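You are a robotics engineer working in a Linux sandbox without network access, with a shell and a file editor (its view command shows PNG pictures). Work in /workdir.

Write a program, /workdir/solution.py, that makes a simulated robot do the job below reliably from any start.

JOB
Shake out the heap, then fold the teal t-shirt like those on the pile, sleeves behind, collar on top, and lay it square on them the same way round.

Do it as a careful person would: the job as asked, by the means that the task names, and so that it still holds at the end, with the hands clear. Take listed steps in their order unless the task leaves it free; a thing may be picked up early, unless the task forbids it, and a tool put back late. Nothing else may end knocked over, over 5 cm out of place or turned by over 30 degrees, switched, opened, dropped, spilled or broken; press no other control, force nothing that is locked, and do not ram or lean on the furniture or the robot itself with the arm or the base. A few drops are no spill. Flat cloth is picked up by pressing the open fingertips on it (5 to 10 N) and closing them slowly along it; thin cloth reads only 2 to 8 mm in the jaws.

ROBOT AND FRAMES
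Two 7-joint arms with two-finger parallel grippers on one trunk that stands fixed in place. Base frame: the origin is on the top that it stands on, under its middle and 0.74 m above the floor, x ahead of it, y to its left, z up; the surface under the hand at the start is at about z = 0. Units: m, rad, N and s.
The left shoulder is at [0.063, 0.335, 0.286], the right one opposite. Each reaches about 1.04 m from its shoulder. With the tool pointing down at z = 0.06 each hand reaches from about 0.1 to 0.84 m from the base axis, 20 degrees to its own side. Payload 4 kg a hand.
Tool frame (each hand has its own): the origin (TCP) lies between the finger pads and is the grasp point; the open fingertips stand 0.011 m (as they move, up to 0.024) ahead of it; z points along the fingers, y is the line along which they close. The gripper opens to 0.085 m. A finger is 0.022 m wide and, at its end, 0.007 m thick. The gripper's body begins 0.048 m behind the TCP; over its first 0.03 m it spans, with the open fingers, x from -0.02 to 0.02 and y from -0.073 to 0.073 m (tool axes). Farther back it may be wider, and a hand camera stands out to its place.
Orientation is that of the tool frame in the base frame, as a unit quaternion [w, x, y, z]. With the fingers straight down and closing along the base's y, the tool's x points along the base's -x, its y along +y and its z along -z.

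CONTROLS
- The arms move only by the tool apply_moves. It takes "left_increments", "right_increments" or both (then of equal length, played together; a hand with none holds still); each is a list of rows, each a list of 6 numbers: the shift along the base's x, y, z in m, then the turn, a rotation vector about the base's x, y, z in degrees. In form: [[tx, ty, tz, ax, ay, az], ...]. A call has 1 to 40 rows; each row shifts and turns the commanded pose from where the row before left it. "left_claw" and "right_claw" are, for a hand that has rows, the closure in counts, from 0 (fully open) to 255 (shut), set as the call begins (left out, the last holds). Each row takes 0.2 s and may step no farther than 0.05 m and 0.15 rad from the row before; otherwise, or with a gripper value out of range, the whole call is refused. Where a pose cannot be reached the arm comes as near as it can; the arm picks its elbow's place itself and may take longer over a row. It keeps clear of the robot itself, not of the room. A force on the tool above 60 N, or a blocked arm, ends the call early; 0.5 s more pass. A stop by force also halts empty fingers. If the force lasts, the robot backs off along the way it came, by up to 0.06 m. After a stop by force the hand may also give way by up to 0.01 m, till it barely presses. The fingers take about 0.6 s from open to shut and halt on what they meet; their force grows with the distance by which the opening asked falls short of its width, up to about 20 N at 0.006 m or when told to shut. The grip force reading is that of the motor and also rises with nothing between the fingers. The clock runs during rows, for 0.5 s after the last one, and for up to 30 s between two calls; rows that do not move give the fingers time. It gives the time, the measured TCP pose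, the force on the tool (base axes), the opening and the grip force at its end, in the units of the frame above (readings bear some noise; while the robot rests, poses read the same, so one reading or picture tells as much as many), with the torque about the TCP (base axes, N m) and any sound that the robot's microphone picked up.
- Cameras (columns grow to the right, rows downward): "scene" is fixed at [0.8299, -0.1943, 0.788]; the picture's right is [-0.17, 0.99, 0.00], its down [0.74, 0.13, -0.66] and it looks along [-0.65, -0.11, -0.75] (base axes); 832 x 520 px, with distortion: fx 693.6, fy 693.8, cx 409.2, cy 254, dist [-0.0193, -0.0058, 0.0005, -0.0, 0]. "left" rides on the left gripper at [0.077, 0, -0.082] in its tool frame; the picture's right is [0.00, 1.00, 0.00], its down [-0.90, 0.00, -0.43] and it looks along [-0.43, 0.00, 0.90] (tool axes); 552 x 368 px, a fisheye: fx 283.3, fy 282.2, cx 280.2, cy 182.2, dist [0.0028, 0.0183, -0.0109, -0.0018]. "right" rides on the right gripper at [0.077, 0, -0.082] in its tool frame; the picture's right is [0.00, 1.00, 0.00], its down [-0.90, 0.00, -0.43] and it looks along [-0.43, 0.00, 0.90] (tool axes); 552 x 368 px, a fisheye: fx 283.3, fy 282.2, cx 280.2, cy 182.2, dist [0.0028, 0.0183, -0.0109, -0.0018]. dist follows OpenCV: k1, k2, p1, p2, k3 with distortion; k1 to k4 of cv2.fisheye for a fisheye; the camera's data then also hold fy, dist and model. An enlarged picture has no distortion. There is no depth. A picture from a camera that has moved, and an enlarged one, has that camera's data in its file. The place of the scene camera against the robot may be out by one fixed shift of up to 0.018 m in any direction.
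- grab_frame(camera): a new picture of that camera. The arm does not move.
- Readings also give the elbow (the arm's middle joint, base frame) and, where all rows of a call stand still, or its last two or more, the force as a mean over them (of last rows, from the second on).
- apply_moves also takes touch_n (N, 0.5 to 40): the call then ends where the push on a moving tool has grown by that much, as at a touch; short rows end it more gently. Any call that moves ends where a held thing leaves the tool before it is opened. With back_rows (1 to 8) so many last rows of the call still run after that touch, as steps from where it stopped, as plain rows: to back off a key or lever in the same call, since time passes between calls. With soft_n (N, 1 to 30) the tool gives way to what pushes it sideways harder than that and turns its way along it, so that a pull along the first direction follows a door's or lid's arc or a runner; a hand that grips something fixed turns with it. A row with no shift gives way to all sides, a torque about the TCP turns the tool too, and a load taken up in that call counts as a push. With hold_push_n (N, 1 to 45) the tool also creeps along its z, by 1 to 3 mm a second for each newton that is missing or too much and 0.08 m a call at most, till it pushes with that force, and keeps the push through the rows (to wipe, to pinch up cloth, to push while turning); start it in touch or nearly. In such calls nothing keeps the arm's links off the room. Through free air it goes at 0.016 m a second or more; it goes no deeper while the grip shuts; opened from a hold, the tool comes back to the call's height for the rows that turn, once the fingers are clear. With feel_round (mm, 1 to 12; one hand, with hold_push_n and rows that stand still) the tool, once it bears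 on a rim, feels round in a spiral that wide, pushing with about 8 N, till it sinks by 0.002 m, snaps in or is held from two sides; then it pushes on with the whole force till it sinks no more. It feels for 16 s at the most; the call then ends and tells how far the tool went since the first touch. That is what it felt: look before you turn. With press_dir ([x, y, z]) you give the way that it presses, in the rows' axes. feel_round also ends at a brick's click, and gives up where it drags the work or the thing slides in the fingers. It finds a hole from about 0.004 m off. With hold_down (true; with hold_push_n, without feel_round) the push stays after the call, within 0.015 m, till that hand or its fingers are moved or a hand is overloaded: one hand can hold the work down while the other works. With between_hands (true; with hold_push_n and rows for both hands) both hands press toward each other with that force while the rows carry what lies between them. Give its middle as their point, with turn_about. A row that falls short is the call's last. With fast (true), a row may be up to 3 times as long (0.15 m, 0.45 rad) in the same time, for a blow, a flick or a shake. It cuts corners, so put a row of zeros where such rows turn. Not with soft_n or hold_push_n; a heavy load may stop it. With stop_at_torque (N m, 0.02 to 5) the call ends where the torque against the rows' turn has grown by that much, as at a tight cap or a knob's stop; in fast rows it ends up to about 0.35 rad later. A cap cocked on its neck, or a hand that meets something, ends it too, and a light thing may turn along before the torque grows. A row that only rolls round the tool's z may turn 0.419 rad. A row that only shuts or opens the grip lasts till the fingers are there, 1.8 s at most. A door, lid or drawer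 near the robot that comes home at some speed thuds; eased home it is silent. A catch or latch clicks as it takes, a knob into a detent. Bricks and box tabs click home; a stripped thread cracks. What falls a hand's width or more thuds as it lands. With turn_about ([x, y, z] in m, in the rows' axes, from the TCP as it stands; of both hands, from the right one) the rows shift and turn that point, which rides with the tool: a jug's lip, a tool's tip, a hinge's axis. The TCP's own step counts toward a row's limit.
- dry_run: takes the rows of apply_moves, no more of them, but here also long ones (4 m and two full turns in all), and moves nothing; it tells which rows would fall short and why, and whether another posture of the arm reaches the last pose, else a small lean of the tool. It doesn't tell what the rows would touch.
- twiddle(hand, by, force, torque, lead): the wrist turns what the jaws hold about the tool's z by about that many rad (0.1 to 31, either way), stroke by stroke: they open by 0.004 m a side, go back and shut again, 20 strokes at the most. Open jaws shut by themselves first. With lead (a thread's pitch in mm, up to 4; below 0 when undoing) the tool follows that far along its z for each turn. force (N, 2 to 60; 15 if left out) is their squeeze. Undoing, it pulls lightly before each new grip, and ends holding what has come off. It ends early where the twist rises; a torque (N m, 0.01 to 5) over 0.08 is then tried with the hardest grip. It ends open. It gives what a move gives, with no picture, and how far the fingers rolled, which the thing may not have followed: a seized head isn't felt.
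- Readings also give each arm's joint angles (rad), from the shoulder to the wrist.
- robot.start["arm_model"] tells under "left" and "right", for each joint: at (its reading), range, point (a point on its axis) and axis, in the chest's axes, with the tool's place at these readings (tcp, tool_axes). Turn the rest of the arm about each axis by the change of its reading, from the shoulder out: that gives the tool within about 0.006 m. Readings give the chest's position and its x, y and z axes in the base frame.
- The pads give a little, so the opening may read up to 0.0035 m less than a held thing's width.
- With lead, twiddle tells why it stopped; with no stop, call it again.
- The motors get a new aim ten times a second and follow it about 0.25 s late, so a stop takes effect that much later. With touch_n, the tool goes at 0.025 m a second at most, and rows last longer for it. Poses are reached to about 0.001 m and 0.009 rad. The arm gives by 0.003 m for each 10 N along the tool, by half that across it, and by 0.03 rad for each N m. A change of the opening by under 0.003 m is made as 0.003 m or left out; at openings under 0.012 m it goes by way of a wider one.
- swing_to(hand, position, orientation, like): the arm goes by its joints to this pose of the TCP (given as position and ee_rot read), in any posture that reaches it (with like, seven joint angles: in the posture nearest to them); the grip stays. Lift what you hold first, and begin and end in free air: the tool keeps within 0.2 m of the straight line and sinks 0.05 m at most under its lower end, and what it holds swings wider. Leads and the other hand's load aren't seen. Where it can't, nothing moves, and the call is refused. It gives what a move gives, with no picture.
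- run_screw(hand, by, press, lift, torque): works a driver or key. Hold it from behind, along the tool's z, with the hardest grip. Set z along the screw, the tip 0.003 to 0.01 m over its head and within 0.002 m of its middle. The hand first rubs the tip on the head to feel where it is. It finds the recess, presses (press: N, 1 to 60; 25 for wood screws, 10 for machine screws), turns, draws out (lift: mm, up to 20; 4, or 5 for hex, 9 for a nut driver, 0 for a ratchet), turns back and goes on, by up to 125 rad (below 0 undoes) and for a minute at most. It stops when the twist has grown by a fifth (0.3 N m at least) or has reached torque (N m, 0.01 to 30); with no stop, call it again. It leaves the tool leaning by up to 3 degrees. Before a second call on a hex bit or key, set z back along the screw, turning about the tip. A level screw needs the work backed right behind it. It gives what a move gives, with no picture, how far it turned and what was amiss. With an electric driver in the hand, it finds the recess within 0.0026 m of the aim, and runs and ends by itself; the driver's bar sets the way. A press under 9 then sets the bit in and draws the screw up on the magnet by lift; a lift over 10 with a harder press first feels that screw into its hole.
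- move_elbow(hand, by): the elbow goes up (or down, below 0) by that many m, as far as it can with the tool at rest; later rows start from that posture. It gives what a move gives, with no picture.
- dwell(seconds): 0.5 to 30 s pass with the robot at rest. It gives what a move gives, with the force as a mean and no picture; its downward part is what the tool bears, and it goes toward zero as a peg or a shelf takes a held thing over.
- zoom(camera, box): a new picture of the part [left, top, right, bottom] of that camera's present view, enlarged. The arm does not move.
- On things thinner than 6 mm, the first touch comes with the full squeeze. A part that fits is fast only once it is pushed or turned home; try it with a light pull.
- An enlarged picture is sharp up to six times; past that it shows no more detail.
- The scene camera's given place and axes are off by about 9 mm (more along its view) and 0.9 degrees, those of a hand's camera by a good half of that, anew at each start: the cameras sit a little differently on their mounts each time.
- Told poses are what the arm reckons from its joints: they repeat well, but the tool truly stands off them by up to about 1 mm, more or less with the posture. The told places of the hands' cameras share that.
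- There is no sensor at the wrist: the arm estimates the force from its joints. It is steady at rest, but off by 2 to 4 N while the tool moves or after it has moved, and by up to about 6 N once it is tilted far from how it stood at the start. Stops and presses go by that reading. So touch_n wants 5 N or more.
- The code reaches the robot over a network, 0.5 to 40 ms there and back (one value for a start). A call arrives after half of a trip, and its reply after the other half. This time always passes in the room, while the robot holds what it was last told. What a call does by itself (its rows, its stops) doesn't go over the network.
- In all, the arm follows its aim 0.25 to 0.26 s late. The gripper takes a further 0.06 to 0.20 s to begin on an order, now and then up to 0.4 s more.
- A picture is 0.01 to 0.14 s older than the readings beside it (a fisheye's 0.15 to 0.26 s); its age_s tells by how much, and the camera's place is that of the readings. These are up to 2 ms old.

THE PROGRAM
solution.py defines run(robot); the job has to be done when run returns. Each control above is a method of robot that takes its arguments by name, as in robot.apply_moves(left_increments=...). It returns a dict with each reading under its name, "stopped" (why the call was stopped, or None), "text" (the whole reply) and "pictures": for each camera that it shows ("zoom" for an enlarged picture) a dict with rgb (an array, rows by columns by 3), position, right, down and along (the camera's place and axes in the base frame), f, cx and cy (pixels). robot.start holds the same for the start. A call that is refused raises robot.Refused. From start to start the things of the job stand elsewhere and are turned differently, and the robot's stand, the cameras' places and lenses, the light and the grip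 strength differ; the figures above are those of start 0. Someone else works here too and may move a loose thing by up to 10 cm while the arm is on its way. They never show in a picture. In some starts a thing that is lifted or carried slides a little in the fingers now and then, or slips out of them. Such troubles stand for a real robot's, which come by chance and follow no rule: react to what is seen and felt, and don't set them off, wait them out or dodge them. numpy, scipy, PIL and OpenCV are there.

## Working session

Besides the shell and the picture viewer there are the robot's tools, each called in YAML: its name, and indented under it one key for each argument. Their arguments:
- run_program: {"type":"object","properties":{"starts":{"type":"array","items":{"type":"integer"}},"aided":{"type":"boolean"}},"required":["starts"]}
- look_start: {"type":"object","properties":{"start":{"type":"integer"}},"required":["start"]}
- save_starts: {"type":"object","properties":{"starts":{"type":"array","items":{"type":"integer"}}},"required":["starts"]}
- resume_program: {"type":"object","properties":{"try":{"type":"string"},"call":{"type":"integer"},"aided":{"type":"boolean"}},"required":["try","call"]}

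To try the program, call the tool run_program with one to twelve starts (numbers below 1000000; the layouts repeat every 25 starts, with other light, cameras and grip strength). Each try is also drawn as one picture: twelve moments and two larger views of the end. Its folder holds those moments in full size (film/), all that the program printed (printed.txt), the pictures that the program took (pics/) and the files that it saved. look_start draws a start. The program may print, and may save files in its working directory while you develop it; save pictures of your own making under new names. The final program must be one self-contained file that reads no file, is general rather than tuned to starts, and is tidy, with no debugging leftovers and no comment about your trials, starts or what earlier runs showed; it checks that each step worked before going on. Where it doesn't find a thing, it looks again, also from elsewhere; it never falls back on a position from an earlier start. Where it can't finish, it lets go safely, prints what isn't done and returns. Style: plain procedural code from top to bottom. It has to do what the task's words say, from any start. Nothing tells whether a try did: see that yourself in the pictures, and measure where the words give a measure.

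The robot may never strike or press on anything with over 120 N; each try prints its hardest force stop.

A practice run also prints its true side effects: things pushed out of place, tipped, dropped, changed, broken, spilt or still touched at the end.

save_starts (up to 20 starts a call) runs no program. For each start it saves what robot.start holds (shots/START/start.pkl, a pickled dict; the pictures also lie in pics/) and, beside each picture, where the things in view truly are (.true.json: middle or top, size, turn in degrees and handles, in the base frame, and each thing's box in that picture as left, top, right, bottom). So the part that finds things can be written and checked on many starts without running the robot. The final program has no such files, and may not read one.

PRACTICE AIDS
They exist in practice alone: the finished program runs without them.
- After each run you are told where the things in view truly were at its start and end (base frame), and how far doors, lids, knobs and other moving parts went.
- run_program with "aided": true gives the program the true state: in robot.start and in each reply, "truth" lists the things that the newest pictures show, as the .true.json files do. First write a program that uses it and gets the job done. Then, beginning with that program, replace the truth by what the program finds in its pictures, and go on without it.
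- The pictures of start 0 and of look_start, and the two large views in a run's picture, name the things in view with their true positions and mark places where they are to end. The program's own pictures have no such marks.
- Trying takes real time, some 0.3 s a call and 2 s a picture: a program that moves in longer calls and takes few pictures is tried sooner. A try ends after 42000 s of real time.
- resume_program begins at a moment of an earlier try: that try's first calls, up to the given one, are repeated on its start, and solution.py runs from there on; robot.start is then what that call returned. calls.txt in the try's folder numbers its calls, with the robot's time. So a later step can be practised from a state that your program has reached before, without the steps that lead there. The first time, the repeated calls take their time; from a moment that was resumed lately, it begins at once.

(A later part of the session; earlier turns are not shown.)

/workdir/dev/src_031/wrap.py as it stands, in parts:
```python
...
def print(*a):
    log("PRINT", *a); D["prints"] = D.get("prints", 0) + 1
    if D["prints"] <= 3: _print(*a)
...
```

```bash
cd /workdir; sed -n 1,330p solution.py
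```

```text
"""Shake out a heaped t-shirt, fold it like those on the pile and lay it square on them.

1. Find the pile, and use its print to true up the right hand's camera.
2. Lift the shirt by a tip, shake it, take its lowest corner too and draw it flat over the table's edge.
3. Lift it by the shoulders and lay it front up with its lower half tucked under.
4. Lift it along one side fold and lay it on the pile so that both sides and sleeves come under it.
Every step is checked in a picture or in the fingers, and is done again where it failed.
"""
from contextlib import suppress

import cv2
import numpy as np
from scipy.ndimage import gaussian_filter1d
from scipy.optimize import least_squares, minimize
from scipy.spatial.transform import Rotation

HANDS = ("left", "right")
OTHER = {"left": "right", "right": "left"}
SIDE = {"left": 1, "right": -1}
OPEN = 0.085            # full opening of the jaws
TIP = 0.024             # shut fingertips ahead of the TCP
STEPS = 30              # steps of the job, repeats included, before it is given up
TRIES = 4               # pinches at one place before another is tried
HELD = 0.0012           # smallest opening that means cloth in the jaws

# Balls (x, y, z in the tool frame, radius) that cover a hand, and the radii of those along the arm.
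HAND_BALLS = np.array([[0, 0, 0, .02], [0, .04, -.06, .025], [0, -.04, -.06, .025], [0, 0, -.11, .045],
                       [0, 0, -.16, .047], [0, 0, -.21, .047], [0, 0, -.26, .05], [.077, 0, -.09, .025],
                       [.06, .025, -.15, .025], [.06, -.025, -.15, .025]])
RADII = np.r_[[0.05] * 3, [0.058] * 7, [0.052] * 5, HAND_BALLS[:, 3]]

# Balls (base frame) that cover the robot's mast, which leans backward, with its bracket and head.
MAST = np.vstack([np.linspace([-.022, 0, .13, .025], [-.155, 0, .68, .03], 10),
                  [[-.07, 0, .13, .025], [-.115, 0, .13, .025], [-.15, 0, .76, .04],
                   [-.115, .04, .83, .075], [-.115, -.04, .83, .075]]])

# Joint angles through which either arm swings its hand level over the mast's head, to work behind the trunk.
OVER_THE_TOP = np.array([[0.8, -0.1, 0, 1.1, 0, 1.1, 1.2], [0.6, -0.25, -0.3, 0.45, 0, 1.1, 0],
                         [0.45, -0.25, -1.3, 0.45, 0, 0.98, 0], [0.3, -0.22, -2.3, 0.45, 0, 0.9, 0],
                         [0.3, -0.45, -2.4, 1.35, -0.3, 1.45, 0]])

# The job is described in a work frame whose x runs along the pile's shirts, from the collar down. With the
# work ahead of the trunk that is the base frame; behind it, the frame is turned with the pile.
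AHEAD = {
    "lead": "left",                                         # the hand on the pile's side, which shakes the shirt
    "swivel": 0,                                            # degrees by which the elbows stand out
    "rear": 0.26,                                           # room behind the shoulders
    "parked": {"left": (0.44, 0.44), "right": (0.3, -0.72)},    # places out of the way, in the base frame
    "scan": [0.1, -0.15, -0.4, 0.25],                       # y of the views in which the pile is sought
    "over": ([0.28, -0.6], [0.46, 0]),                      # bounds of the views from above
    "shake": (0.38, -0.25),                                 # where the shirt is shaken
    "landing": (0.33, -0.47, 0.8),                          # from where it is lowered after that
    "spin": 0,                                              # degrees that turn its lowest corner to the other hand
    "laying": {"left": [(0.33, -0.4), (0.38, -0.15)],       # from where to where each hand lays it down
               "right": [(0.45, -0.6), (0.4, -0.17)]},
}
BEHIND = {
    "lead": "right",
    "swivel": 30,
    "rear": 0.1,
    "parked": {"left": (-0.32, 0.36), "right": (-0.42, -0.42)},
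    "scan": [0.25, 0.45, 0.12],
    "over": ([0.28, -0.1], [0.34, 0]),
    "shake": (0.44, -0.08),
    "landing": (0.52, -0.13, 0.83),
    "spin": 100,
    "laying": {"left": [(0.5, -0.37), (0.44, -0.1)], "right": [(0.45, -0.13), (0.18, -0.1)]},
}
TRUNK_PLACE = (0.2, -0.4)

# The plan view into which all pictures are redrawn: rows run along x, columns along y.
CELL = 0.002
PLAN = np.stack(np.meshgrid(np.arange(-0.1, 0.75, CELL), np.arange(-0.9, 0.7, CELL), indexing="ij"), -1)

# The cut of a t-shirt.
SHIRT_LENGTH = 0.652    # collar tips to hem
COLLAR_RISE = 0.028     # collar tips above the shoulders at the side folds
PRINT_DEPTH = 0.200     # collar tips to the middle of the chest print
SHOULDER = 0.148        # collar tip to the place where a shoulder is held
SLEEVE = 0.32           # collar tip to the end of a sleeve
SLOPE = 23              # degrees by which a shoulder falls away from the collar
HALF_YOKE = np.array([[0.04, 0.014], [0.076, 0], [0.1, 0.017], [0.136, 0.032], [0.174, 0.047], [0.208, 0.062]])
EASE = 0.01             # a fresh, round fold comes out this much larger than a pressed one
SIDE_GAP = 0.06         # opening with which the side fold is pinched

rig = {}                # the robot, its last reply, its commanded poses and what has been measured


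# ---------------------------------------------------------------- geometry

def unit(v):
    return v / (np.linalg.norm(v, axis=-1, keepdims=True) + 1e-12)


def turn(vector):
    return Rotation.from_rotvec(vector).as_matrix()


def turn_between(before, after):
    return Rotation.from_matrix(after @ before.T).as_rotvec()


def bearing(v):
    return np.degrees(np.arctan2(v[1], v[0]))


def axes(yaw):
    """Rows: the level direction with this bearing, and the one to its left."""
    c, s = np.cos(np.radians(yaw)), np.sin(np.radians(yaw))
    return np.array([[c, s], [-s, c]])


def near_angle(angle, wanted, period=360):
    return angle - period * np.round((angle - wanted) / period)


def excess(v):
    return np.maximum(v, 0) ** 2


# ---------------------------------------------------------------- moving

def at(x, y, z, yaw, lean=0, firm=1, tilt=0):
    """A waypoint of the fingertips. yaw is the bearing of the hand's camera side, lean the wanted lean of
    the fingers toward it, tilt that to its right, and firm how strongly they are kept to the tilt."""
    return np.array([x, y, z, yaw, np.radians(lean), np.radians(tilt), 1 / min(firm, 3), 1 / firm])


def tool_axes(yaw, lean):
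    """Tool orientations for yaws and leans (toward the camera side, and across it)."""
    c, s = np.cos(np.radians(yaw)), np.sin(np.radians(yaw))
    x, y = np.stack([c, s, 0 * c], -1), np.stack([s, -c, 0 * c], -1)
    tilt = lean[..., :1] * y - lean[..., 1:] * x
    return turn(tilt.reshape(-1, 3)).reshape(tilt.shape + (3,)) @ np.stack([x, y, np.cross(x, y)], -1)


def where(hand):
    """The commanded pose of a hand as a waypoint."""
    tcp, frame = rig["aim"][hand]
    normal = np.cross([0, 0, -1], frame[:, 2])
    tilt = unit(normal) * np.arctan2(np.linalg.norm(normal), -frame[2, 2])
    upright = turn(-tilt) @ frame
    return np.r_[tcp + TIP * frame[:, 2], bearing(upright[:, 0]), tilt @ upright[:, 1], -tilt @ upright[:, 0], 1, 1]


def outward(hand, point):
    """The yaw at which an arm's wrist is untwisted over a point: about its bearing from the shoulder."""
    return bearing(np.asarray(point)[:2] - rig["shoulder"][hand][:2]) + SIDE[hand] * rig["swivel"]


def to_work(points):
    return np.array(points) @ rig["work"] + rig["origin"]


def set_work_frame(yaw, origin=(0, 0)):
    """Work in a frame turned by yaw from the base's, in which the base's origin is at this place."""
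    rig.update(work=turn([0, 0, np.radians(yaw)]), origin=np.r_[origin, 0])
    start = rig["robot"].start
    for hand in HANDS:
        joints = np.array(start["arm_model"][hand]["point"]) + start["chest position"]
        rig["shoulder"][hand] = to_work(np.r_[joints[0, :2], joints[1, 2]])
    read_aims()


def read_aims():
    for hand in HANDS:
        w, x, y, z = rig["reply"][hand + "_ee_rot"]
        frame = Rotation.from_quat([x, y, z, w]).as_matrix()
        rig["aim"][hand] = to_work(rig["reply"][hand + "_position"]), rig["work"].T @ frame


def arm_balls(hand, tips, frames):
    """Centres of balls along an arm in its plain posture, and how far the poses strain its joints."""
    upper, fore, palm = rig["links"]
    shoulder = rig["shoulder"][hand]
    tcp = tips - TIP * frames[..., 2]
    wrist = tcp - palm * frames[..., 2]
    line = unit(wrist - shoulder)
    reach = np.linalg.norm(wrist - shoulder, axis=-1)
    cos = np.clip((upper ** 2 + reach ** 2 - fore ** 2) / (2 * upper * reach), -1, 0.999)[..., None]
    up, swivel = unit([0, 0, 1] - line * line[..., 2:]), np.radians(SIDE[hand] * rig["swivel"])
    out = np.cos(swivel) * up + np.sin(swivel) * np.cross(line, up)
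    elbow = shoulder + upper * (cos * line + np.sqrt(1 - cos ** 2) * out)
    bend = np.arccos(np.clip((unit(wrist - elbow) * frames[..., 2]).sum(-1), -1, 1))
    strain = (excess(reach - (upper + fore - 0.02)) + excess(0.265 - reach) + 0.05 * excess(bend - 1.9)
              + 0.2 * excess(0.13 - reach * np.hypot(line[..., 0], line[..., 1])))
    foot = shoulder * [1, 1, 0] + np.outer([0.04, 0.12, 0.2], [0, 0, 1])
    balls = [np.broadcast_to(foot, wrist.shape[:-1] + (3, 3)),
             shoulder + np.linspace(0, 1, 7)[:, None] * (elbow - shoulder)[..., None, :],
             elbow[..., None, :] + np.linspace(0.2, 1, 5)[:, None] * (wrist - elbow)[..., None, :],
             tcp[..., None, :] + HAND_BALLS[:, :3] @ np.swapaxes(frames, -1, -2)]
    return np.concatenate(balls, -2), strain


def crowding(path, leans):
    """For each step of a path: squared lack of reach, and of room between the arms, to the mast and behind."""
    balls, total, rear = [], 0, rig["shoulder"]["right"][0] - rig["rear"]
    for i, hand in enumerate(HANDS):
        p, strain = arm_balls(hand, path[:, i, :3], tool_axes(path[:, i, 3], leans[..., i, :]))
        own = np.linalg.norm(p[..., 15:, None, :] - p[..., None, :7, :], axis=-1) - RADII[15:, None] - RADII[:7]
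        total = total + strain + excess(0.02 - own).sum((-1, -2))
        mast = np.linalg.norm(p[..., None, :] - to_work(MAST[:, :3]), axis=-1) - RADII[:, None] - MAST[:, 3]
        trunk = np.linalg.norm((p - to_work([-0.01, 0, 0]))[..., :2], axis=-1) - RADII
        total = total + excess(0.03 - mast).sum((-1, -2)) + excess(0.075 - trunk).sum(-1)
        total = total + excess(RADII + rear - p[..., 0]).sum(-1)
        balls.append(p)
    room = np.linalg.norm(balls[0][..., :, None, :] - balls[1][..., None, :, :], axis=-1) - RADII[:, None] - RADII
    return total + excess(0.035 - room).sum((-1, -2))


def plan(ways):
    """Tool poses along the waypoints, with the hands leant just enough to reach and to clear each other."""
    count = max(len(way) for way in ways.values())
    corners = []
    for hand in HANDS:
        way = [where(hand)] + list(ways.get(hand, []))
        way = np.array(way + way[-1:] * (count + 1 - len(way)))
        way[0, 6:] = np.maximum(way[1, 6:], 0.2)
        way[:, 3] = [near_angle(point[3], outward(hand, point)) for point in way]
        corners.append(way)
    corners = np.stack(corners, 1)
    path = []
    for a, b in zip(corners, corners[1:]):
        steps = int(max(np.linalg.norm((b - a)[:, :3], axis=1).max() / 0.12, np.abs(b - a)[:, 3].max() / 60)) + 1
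        path += [a + (b - a) * (k + 1) / steps for k in range(steps)]
    path = np.array(path)
    first = corners[0, :, 4:6]
    moving = np.array([[hand in ways] for hand in HANDS])
    probes = np.vstack([np.zeros(4), 1e-4 * np.eye(4)]).reshape(5, 1, 2, 2)

    def cost(tenths):
        leans = tenths.reshape(-1, 2, 2) / 10
        crowd = 2000 * crowding(path, leans + probes)
        change = np.diff(np.concatenate([first[None], leans]), axis=0)
        off = leans - path[..., 4:6]
        slope = ((crowd[1:] - crowd[0]).T / 1e-4).reshape(-1, 2, 2) + 2 * off / path[..., 6:] + 4 * change
        slope[:-1] -= 4 * change[1:]
        total = crowd[0].sum() + (off ** 2 / path[..., 6:]).sum() + 2 * (change ** 2).sum()
        return total, (slope * moving).ravel() / 10

    guess = np.where(moving, (path[..., 4:6] + first) / 2, first)
    best = minimize(cost, 10 * guess.ravel(), jac=True, method="L-BFGS-B", options={"maxiter": 80, "ftol": 1e-5})
    leans = best.x.reshape(-1, 2, 2) / 10
    if crowding(path, leans).max() > 0.025 ** 2:
        raise RuntimeError("the arms have no room for a move")
    return {hand: [(tip - TIP * frame[:, 2], frame)
                   for tip, frame in zip(path[:, i, :3], tool_axes(path[:, i, 3], leans[:, i]))]
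            for i, hand in enumerate(HANDS) if hand in ways}


def joint_signs(hand):
    return np.array([-SIDE[hand], 1, SIDE[hand], 1, SIDE[hand], 1, SIDE[hand]])


def plain_posture(hand, point):
    """Joint angles at a waypoint with the elbow up and nothing twisted; bent over backward behind the trunk."""
    frame = tool_axes(point[3], point[4:6])
    upper, fore = unit(np.diff(arm_balls(hand, point[:3], frame)[0][[3, 9, 14]], axis=0)) @ rig["work"].T
    hinge, elbow = unit(np.cross(upper, fore)), np.arccos(upper @ fore)
    upper_frame = np.array([np.cross(hinge, upper), hinge, upper]).T
    wrist_turn = (upper_frame @ turn([0, elbow, 0])).T @ rig["work"] @ frame * [-1, -1, 1]
    shoulder, wrist = Rotation.from_matrix([upper_frame, wrist_turn]).as_euler("ZYZ")
    if rig["behind"] or abs(shoulder[2]) > np.pi / 2:
        shoulder = shoulder * [1, -1, 1] + [np.pi, 0, np.pi]
    if abs(wrist[0]) > 2:
        wrist = wrist * [1, -1, 1] + [np.pi, 0, np.pi]
    return near_angle(np.r_[shoulder, elbow, wrist], 0, 2 * np.pi) * joint_signs(hand)


def swing(hand, tcp, frame, joints):
    """Go to a pose by the joints, into the posture nearest to these joint angles."""
    quaternion = Rotation.from_matrix(rig["work"] @ frame).as_quat()
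    rig["reply"] = rig["robot"].swing_to(hand=hand, position=(rig["work"] @ (tcp - rig["origin"])).tolist(),
                                         orientation=np.roll(quaternion, 1).tolist(), like=joints.tolist())
    rig["aim"][hand] = tcp, frame
    if rig["reply"]["stopped"]:
        read_aims()
        raise RuntimeError(rig["reply"]["stopped"])


def swing_to_point(hand, point):
    frame = tool_axes(point[3], point[4:6])
    swing(hand, point[:3] - TIP * frame[:, 2], frame, plain_posture(hand, point))


def swing_to_joints(hand, joints):
    angles = joints * joint_signs(hand)
    upper = rig["work"].T @ Rotation.from_euler("ZYZ", angles[:3]).as_matrix()
    fore = upper @ turn([0, angles[3], 0])
    frame = fore @ Rotation.from_euler("ZYZ", angles[4:]).as_matrix() * [-1, -1, 1]
    swing(hand, rig["shoulder"][hand] + rig["links"] @ [upper[:, 2], fore[:, 2], frame[:, 2]], frame, joints)


def untwist(hands, most):
    """Elbows wander as the hands move: bring back those whose upper arm is twisted by more than most."""
    for hand in hands:
        twist = rig["reply"][hand + "_joint angles"][2] - plain_posture(hand, where(hand))[2]
        if abs(twist) > most and where(hand)[2] > 0.12:
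            with suppress(rig["robot"].Refused):
                swing_to_point(hand, where(hand))


def play(rows, gaps=None, fast=False):
    """Send rows to the robot; gives how many of them were reached."""
    claws = {hand + "_claw": int(round(255 * (1 - gap / OPEN))) for hand, gap in (gaps or {}).items()}
    count = len(next(iter(rows.values())))
    for i in range(0, count, 40):
        part = {hand + "_increments": (np.reshape(own[i:i + 40], (-1, 3)) @ rig["work"].T).reshape(-1, 6).tolist()
                for hand, own in rows.items()}
        reply = rig["reply"] = rig["robot"].apply_moves(**part, **claws, fast=fast)
        short = [int(reply[key].split()[1].strip(",")) for key in reply if "out of reach" in key]
        if reply["stopped"] or short:
            read_aims()
            if reply["stopped"]:
                raise RuntimeError(reply["stopped"])
            return i + min(short) - 1
    return count


def follow(poses, speed, gaps=None, tries=3):
    """Move the tools through poses together, at an even speed with a soft start and end."""
    poses = {hand: [rig["aim"][hand]] + way for hand, way in poses.items()}
    spin = min(max(3.5 * speed, 0.7), 1.8)
    spans = np.max([[max(np.linalg.norm(b[0] - a[0]) / speed, np.linalg.norm(turn_between(a[1], b[1])) / spin)
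                     for a, b in zip(way, way[1:])] for way in poses.values()], axis=0) / 0.2 + 1e-6
    shares = np.ones(int(np.ceil(spans.sum())))
    if len(shares) > 3:
        shares = np.r_[0.5, shares[1:], 0.5]
    marks = np.interp(np.cumsum(shares) / shares.sum() * spans.sum(), np.r_[0, np.cumsum(spans)], range(len(spans) + 1))
    stations, rows = {}, {}
```

run_program:
  starts: [2000,2001,2002,2003,2004,2005,2006,2007,2008,2009,2010,2011]

```text
start 2000: the program ran to its end; ended at 199 s after 108 calls; force stops 0; side effects: none; picture: runs/034_start2000/film.png
truly, at the start (base frame, m): teal t-shirt middle [0.36, -0.294, 0.041], its own corners (two of the hem, then the upper outer ends) [[0.347, -0.199, 0.009], [0.382, -0.302, 0.001], [0.253, -0.208, 0.008], [0.424, -0.218, 0.001]], the middle of its top edge [0.325, -0.4, 0.004], 12% lying open; folded teal t-shirt middle [0.367, 0.128, 0.029], turned 93.0 degrees; folded teal t-shirt middle [0.352, 0.12, 0.009], turned 90.0 degrees
truly, at the end (base frame, m): teal t-shirt middle [0.381, 0.125, 0.051], its own corners (two of the hem, then the upper outer ends) [[0.261, 0.121, 0.047], [0.239, 0.2, 0.049], [0.342, 0.091, 0.056], [0.341, 0.152, 0.04]], the middle of its top edge [0.188, 0.114, 0.044], 30% lying open; folded teal t-shirt middle [0.367, 0.128, 0.029], turned 93.0 degrees
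The shirt lies folded on the pile.

start 2001: the program ran to its end; ended at 317 s after 166 calls; force stops 0; side effects: none; picture: runs/034_start2001/film.png
truly, at the start (base frame, m): teal t-shirt middle [0.36, -0.294, 0.041], its own corners (two of the hem, then the upper outer ends) [[0.347, -0.199, 0.009], [0.382, -0.302, 0.001], [0.253, -0.208, 0.008], [0.424, -0.218, 0.001]], the middle of its top edge [0.325, -0.4, 0.004], 12% lying open; folded teal t-shirt middle [0.361, 0.111, 0.029], turned 91.0 degrees; folded teal t-shirt middle [0.344, 0.106, 0.009], turned 88.0 degrees
truly, at the end (base frame, m): teal t-shirt middle [0.373, 0.108, 0.05], its own corners (two of the hem, then the upper outer ends) [[0.237, 0.075, 0.045], [0.244, 0.18, 0.056], [0.329, 0.071, 0.057], [0.336, 0.14, 0.04]], the middle of its top edge [0.175, 0.098, 0.046], 31% lying open; folded teal t-shirt middle [0.361, 0.111, 0.029], turned 91.0 degrees
The shirt lies folded on the pile.

start 2002: the program ran to its end; ended at 230 s after 115 calls; force stops 0; side effects: none; picture: runs/034_start2002/film.png
truly, at the start (base frame, m): teal t-shirt middle [-0.188, 0.038, 0.041], its own corners (two of the hem, then the upper outer ends) [[-0.246, -0.038, 0.009], [-0.198, 0.06, 0.001], [-0.173, -0.099, 0.008], [-0.287, 0.03, 0.001]], the middle of its top edge [-0.088, 0.089, 0.004], 12% lying open
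truly, at the end (base frame, m): teal t-shirt middle [-0.515, -0.268, 0.051], its own corners (two of the hem, then the upper outer ends) [[-0.372, -0.316, 0.052], [-0.448, -0.368, 0.041], [-0.437, -0.295, 0.04], [-0.512, -0.326, 0.05]], the middle of its top edge [-0.373, -0.4, 0.044], 30% lying open; folded teal t-shirt middle [-0.508, -0.271, 0.029], turned -135.0 degrees; folded teal t-shirt middle [-0.493, -0.281, 0.009], turned -137.0 degrees
The shirt lies folded on the pile.

start 2003: the program ran to its end; ended at 232 s after 117 calls; force stops 0; side effects: none; picture: runs/034_start2003/film.png
truly, at the start (base frame, m): teal t-shirt middle [-0.188, 0.038, 0.041], its own corners (two of the hem, then the upper outer ends) [[-0.246, -0.038, 0.009], [-0.198, 0.06, 0.001], [-0.173, -0.099, 0.008], [-0.287, 0.03, 0.001]], the middle of its top edge [-0.088, 0.089, 0.004], 12% lying open
truly, at the end (base frame, m): teal t-shirt middle [-0.539, -0.285, 0.052], its own corners (two of the hem, then the upper outer ends) [[-0.388, -0.347, 0.041], [-0.47, -0.409, 0.041], [-0.483, -0.287, 0.04], [-0.511, -0.331, 0.052]], the middle of its top edge [-0.394, -0.408, 0.046], 30% lying open; folded teal t-shirt middle [-0.524, -0.287, 0.029], turned -133.0 degrees; folded teal t-shirt middle [-0.508, -0.293, 0.009], turned -135.0 degrees
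The shirt lies folded on the pile.

start 2004: the program ran to its end; ended at 188 s after 108 calls; force stops 0; side effects: none; picture: runs/034_start2004/film.png
truly, at the start (base frame, m): teal t-shirt middle [0.36, -0.294, 0.041], its own corners (two of the hem, then the upper outer ends) [[0.347, -0.199, 0.009], [0.382, -0.302, 0.001], [0.253, -0.208, 0.008], [0.424, -0.218, 0.001]], the middle of its top edge [0.325, -0.4, 0.004], 12% lying open; folded teal t-shirt middle [0.366, 0.117, 0.029], turned 91.0 degrees; folded teal t-shirt middle [0.349, 0.112, 0.009], turned 89.0 degrees
truly, at the end (base frame, m): teal t-shirt middle [0.377, 0.122, 0.052], its own corners (two of the hem, then the upper outer ends) [[0.258, 0.132, 0.046], [0.241, 0.204, 0.05], [0.336, 0.083, 0.054], [0.326, 0.146, 0.04]], the middle of its top edge [0.185, 0.118, 0.043], 30% lying open; folded teal t-shirt middle [0.366, 0.117, 0.029], turned 91.0 degrees
The shirt lies folded on the pile.

start 2005: the program ran to its end; ended at 200 s after 108 calls; force stops 0; side effects: none; picture: runs/034_start2005/film.png
truly, at the start (base frame, m): teal t-shirt middle [0.36, -0.294, 0.041], its own corners (two of the hem, then the upper outer ends) [[0.347, -0.199, 0.009], [0.382, -0.302, 0.001], [0.253, -0.208, 0.008], [0.424, -0.218, 0.001]], the middle of its top edge [0.325, -0.4, 0.004], 12% lying open; folded teal t-shirt middle [0.37, 0.116, 0.029], turned 91.0 degrees; folded teal t-shirt middle [0.353, 0.112, 0.009], turned 88.0 degrees
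truly, at the end (base frame, m): teal t-shirt middle [0.38, 0.117, 0.051], its own corners (two of the hem, then the upper outer ends) [[0.249, 0.111, 0.044], [0.247, 0.181, 0.047], [0.345, 0.09, 0.054], [0.328, 0.149, 0.045]], the middle of its top edge [0.19, 0.118, 0.044], 29% lying open; folded teal t-shirt middle [0.37, 0.116, 0.029], turned 91.0 degrees
The shirt lies folded on the pile.

start 2006: the program ran to its end; ended at 225 s after 117 calls; force stops 0; side effects: none; picture: runs/034_start2006/film.png
truly, at the start (base frame, m): teal t-shirt middle [-0.188, 0.038, 0.041], its own corners (two of the hem, then the upper outer ends) [[-0.246, -0.038, 0.009], [-0.198, 0.06, 0.001], [-0.173, -0.099, 0.008], [-0.287, 0.03, 0.001]], the middle of its top edge [-0.088, 0.089, 0.004], 12% lying open
truly, at the end (base frame, m): teal t-shirt middle [-0.517, -0.257, 0.05], its own corners (two of the hem, then the upper outer ends) [[-0.397, -0.329, 0.046], [-0.48, -0.376, 0.045], [-0.469, -0.262, 0.04], [-0.494, -0.339, 0.045]], the middle of its top edge [-0.379, -0.398, 0.041], 31% lying open; folded teal t-shirt middle [-0.499, -0.268, 0.029], turned -134.0 degrees; folded teal t-shirt middle [-0.484, -0.278, 0.009], turned -137.0 degrees
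The shirt lies folded on the pile.

start 2007: the program ran to its end; ended at 200 s after 108 calls; force stops 0; side effects: none; picture: runs/034_start2007/film.png
truly, at the start (base frame, m): teal t-shirt middle [0.36, -0.294, 0.041], its own corners (two of the hem, then the upper outer ends) [[0.347, -0.199, 0.009], [0.382, -0.302, 0.001], [0.253, -0.208, 0.008], [0.424, -0.218, 0.001]], the middle of its top edge [0.325, -0.4, 0.004], 12% lying open; folded teal t-shirt middle [0.364, 0.131, 0.029], turned 92.0 degrees; folded teal t-shirt middle [0.347, 0.126, 0.009], turned 89.0 degrees
truly, at the end (base frame, m): teal t-shirt middle [0.38, 0.13, 0.051], its own corners (two of the hem, then the upper outer ends) [[0.244, 0.123, 0.041], [0.228, 0.209, 0.049], [0.338, 0.091, 0.055], [0.34, 0.153, 0.04]], the middle of its top edge [0.194, 0.119, 0.044], 29% lying open; folded teal t-shirt middle [0.364, 0.131, 0.029], turned 92.0 degrees
The shirt lies folded on the pile.

start 2008: the program ran to its end; ended at 205 s after 108 calls; force stops 0; side effects: none; picture: runs/034_start2008/film.png
truly, at the start (base frame, m): teal t-shirt middle [0.36, -0.294, 0.041], its own corners (two of the hem, then the upper outer ends) [[0.347, -0.199, 0.009], [0.382, -0.302, 0.001], [0.253, -0.208, 0.008], [0.424, -0.218, 0.001]], the middle of its top edge [0.325, -0.4, 0.004], 12% lying open; folded teal t-shirt middle [0.366, 0.119, 0.029], turned 90.0 degrees; folded teal t-shirt middle [0.349, 0.115, 0.009], turned 88.0 degrees
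truly, at the end (base frame, m): teal t-shirt middle [0.37, 0.118, 0.052], its own corners (two of the hem, then the upper outer ends) [[0.249, 0.129, 0.048], [0.241, 0.195, 0.051], [0.332, 0.07, 0.048], [0.317, 0.146, 0.04]], the middle of its top edge [0.181, 0.123, 0.047], 29% lying open; folded teal t-shirt middle [0.366, 0.119, 0.029], turned 90.0 degrees
The shirt lies folded on the pile.

start 2009: the program ran to its end; ended at 206 s after 108 calls; force stops 0; side effects: none; picture: runs/034_start2009/film.png
truly, at the start (base frame, m): teal t-shirt middle [0.36, -0.294, 0.041], its own corners (two of the hem, then the upper outer ends) [[0.347, -0.199, 0.009], [0.382, -0.302, 0.001], [0.253, -0.208, 0.008], [0.424, -0.218, 0.001]], the middle of its top edge [0.325, -0.4, 0.004], 12% lying open; folded teal t-shirt middle [0.369, 0.116, 0.029], turned 91.0 degrees; folded teal t-shirt middle [0.352, 0.111, 0.009], turned 88.0 degrees
truly, at the end (base frame, m): teal t-shirt middle [0.381, 0.117, 0.052], its own corners (two of the hem, then the upper outer ends) [[0.258, 0.138, 0.041], [0.251, 0.201, 0.049], [0.331, 0.099, 0.061], [0.333, 0.151, 0.04]], the middle of its top edge [0.191, 0.112, 0.041], 29% lying open; folded teal t-shirt middle [0.369, 0.116, 0.029], turned 91.0 degrees
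The shirt lies folded on the pile.

start 2010: the program ran to its end; ended at 195 s after 108 calls; force stops 0; side effects: none; picture: runs/034_start2010/film.png
truly, at the start (base frame, m): teal t-shirt middle [0.36, -0.294, 0.041], its own corners (two of the hem, then the upper outer ends) [[0.347, -0.199, 0.009], [0.382, -0.302, 0.001], [0.253, -0.208, 0.008], [0.424, -0.218, 0.001]], the middle of its top edge [0.325, -0.4, 0.004], 12% lying open; folded teal t-shirt middle [0.37, 0.115, 0.029], turned 91.0 degrees; folded teal t-shirt middle [0.353, 0.11, 0.009], turned 89.0 degrees
truly, at the end (base frame, m): teal t-shirt middle [0.382, 0.119, 0.051], its own corners (two of the hem, then the upper outer ends) [[0.256, 0.118, 0.045], [0.241, 0.191, 0.046], [0.349, 0.085, 0.05], [0.334, 0.145, 0.04]], the middle of its top edge [0.189, 0.107, 0.048], 30% lying open; folded teal t-shirt middle [0.37, 0.115, 0.029], turned 91.0 degrees
The shirt lies folded on the pile.

start 2011: the program ran to its end; ended at 199 s after 109 calls; force stops 0; side effects: none; picture: runs/034_start2011/film.png
truly, at the start (base frame, m): teal t-shirt middle [0.36, -0.294, 0.041], its own corners (two of the hem, then the upper outer ends) [[0.347, -0.199, 0.009], [0.382, -0.302, 0.001], [0.253, -0.208, 0.008], [0.424, -0.218, 0.001]], the middle of its top edge [0.325, -0.4, 0.004], 12% lying open; folded teal t-shirt middle [0.365, 0.14, 0.029], turned 94.0 degrees; folded teal t-shirt middle [0.35, 0.131, 0.009], turned 91.0 degrees
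truly, at the end (base frame, m): teal t-shirt middle [0.379, 0.141, 0.051], its own corners (two of the hem, then the upper outer ends) [[0.246, 0.146, 0.041], [0.245, 0.222, 0.05], [0.338, 0.107, 0.058], [0.335, 0.152, 0.04]], the middle of its top edge [0.19, 0.127, 0.044], 29% lying open; folded teal t-shirt middle [0.365, 0.14, 0.029], turned 94.0 degrees; folded teal t-shirt middle [0.35, 0.131, 0.009], turned 91.0 degrees
The shirt lies folded on the pile.
```

```bash
cd /workdir/runs; ls 034_start2000 034_start2000/film 034_start2000/pics | head -80; cat 034_start2001/printed.txt; python -c "
from PIL import Image
print(Image.open('034_start2000/film.png').size)"
```

```text
034_start2000:
calls.txt
film
film.png
pics
printed.txt
solution.py

034_start2000/film:
00_0s.png
01_20s.png
02_32s.png
03_48s.png
04_60s.png
05_81s.png
06_96s.png
07_114s.png
08_129s.png
09_155s.png
10_173s.png
11_199s.png

034_start2000/pics:
000_left.json
000_left.png
000_right.json
000_right.png
000_scene.json
000_scene.png
007_right.json
007_right.png
009_right.json
009_right.png
013_right.json
013_right.png
017_right.json
017_right.png
022_right.json
022_right.png
026_right.json
026_right.png
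029_right.json
029_right.png
056_right.json
056_right.png
078_right.json
078_right.png
102_right.json
102_right.png
106_right.json
106_right.png
132_right.json
132_right.png
The shirt lies folded on the pile.
(1280, 1000)
```

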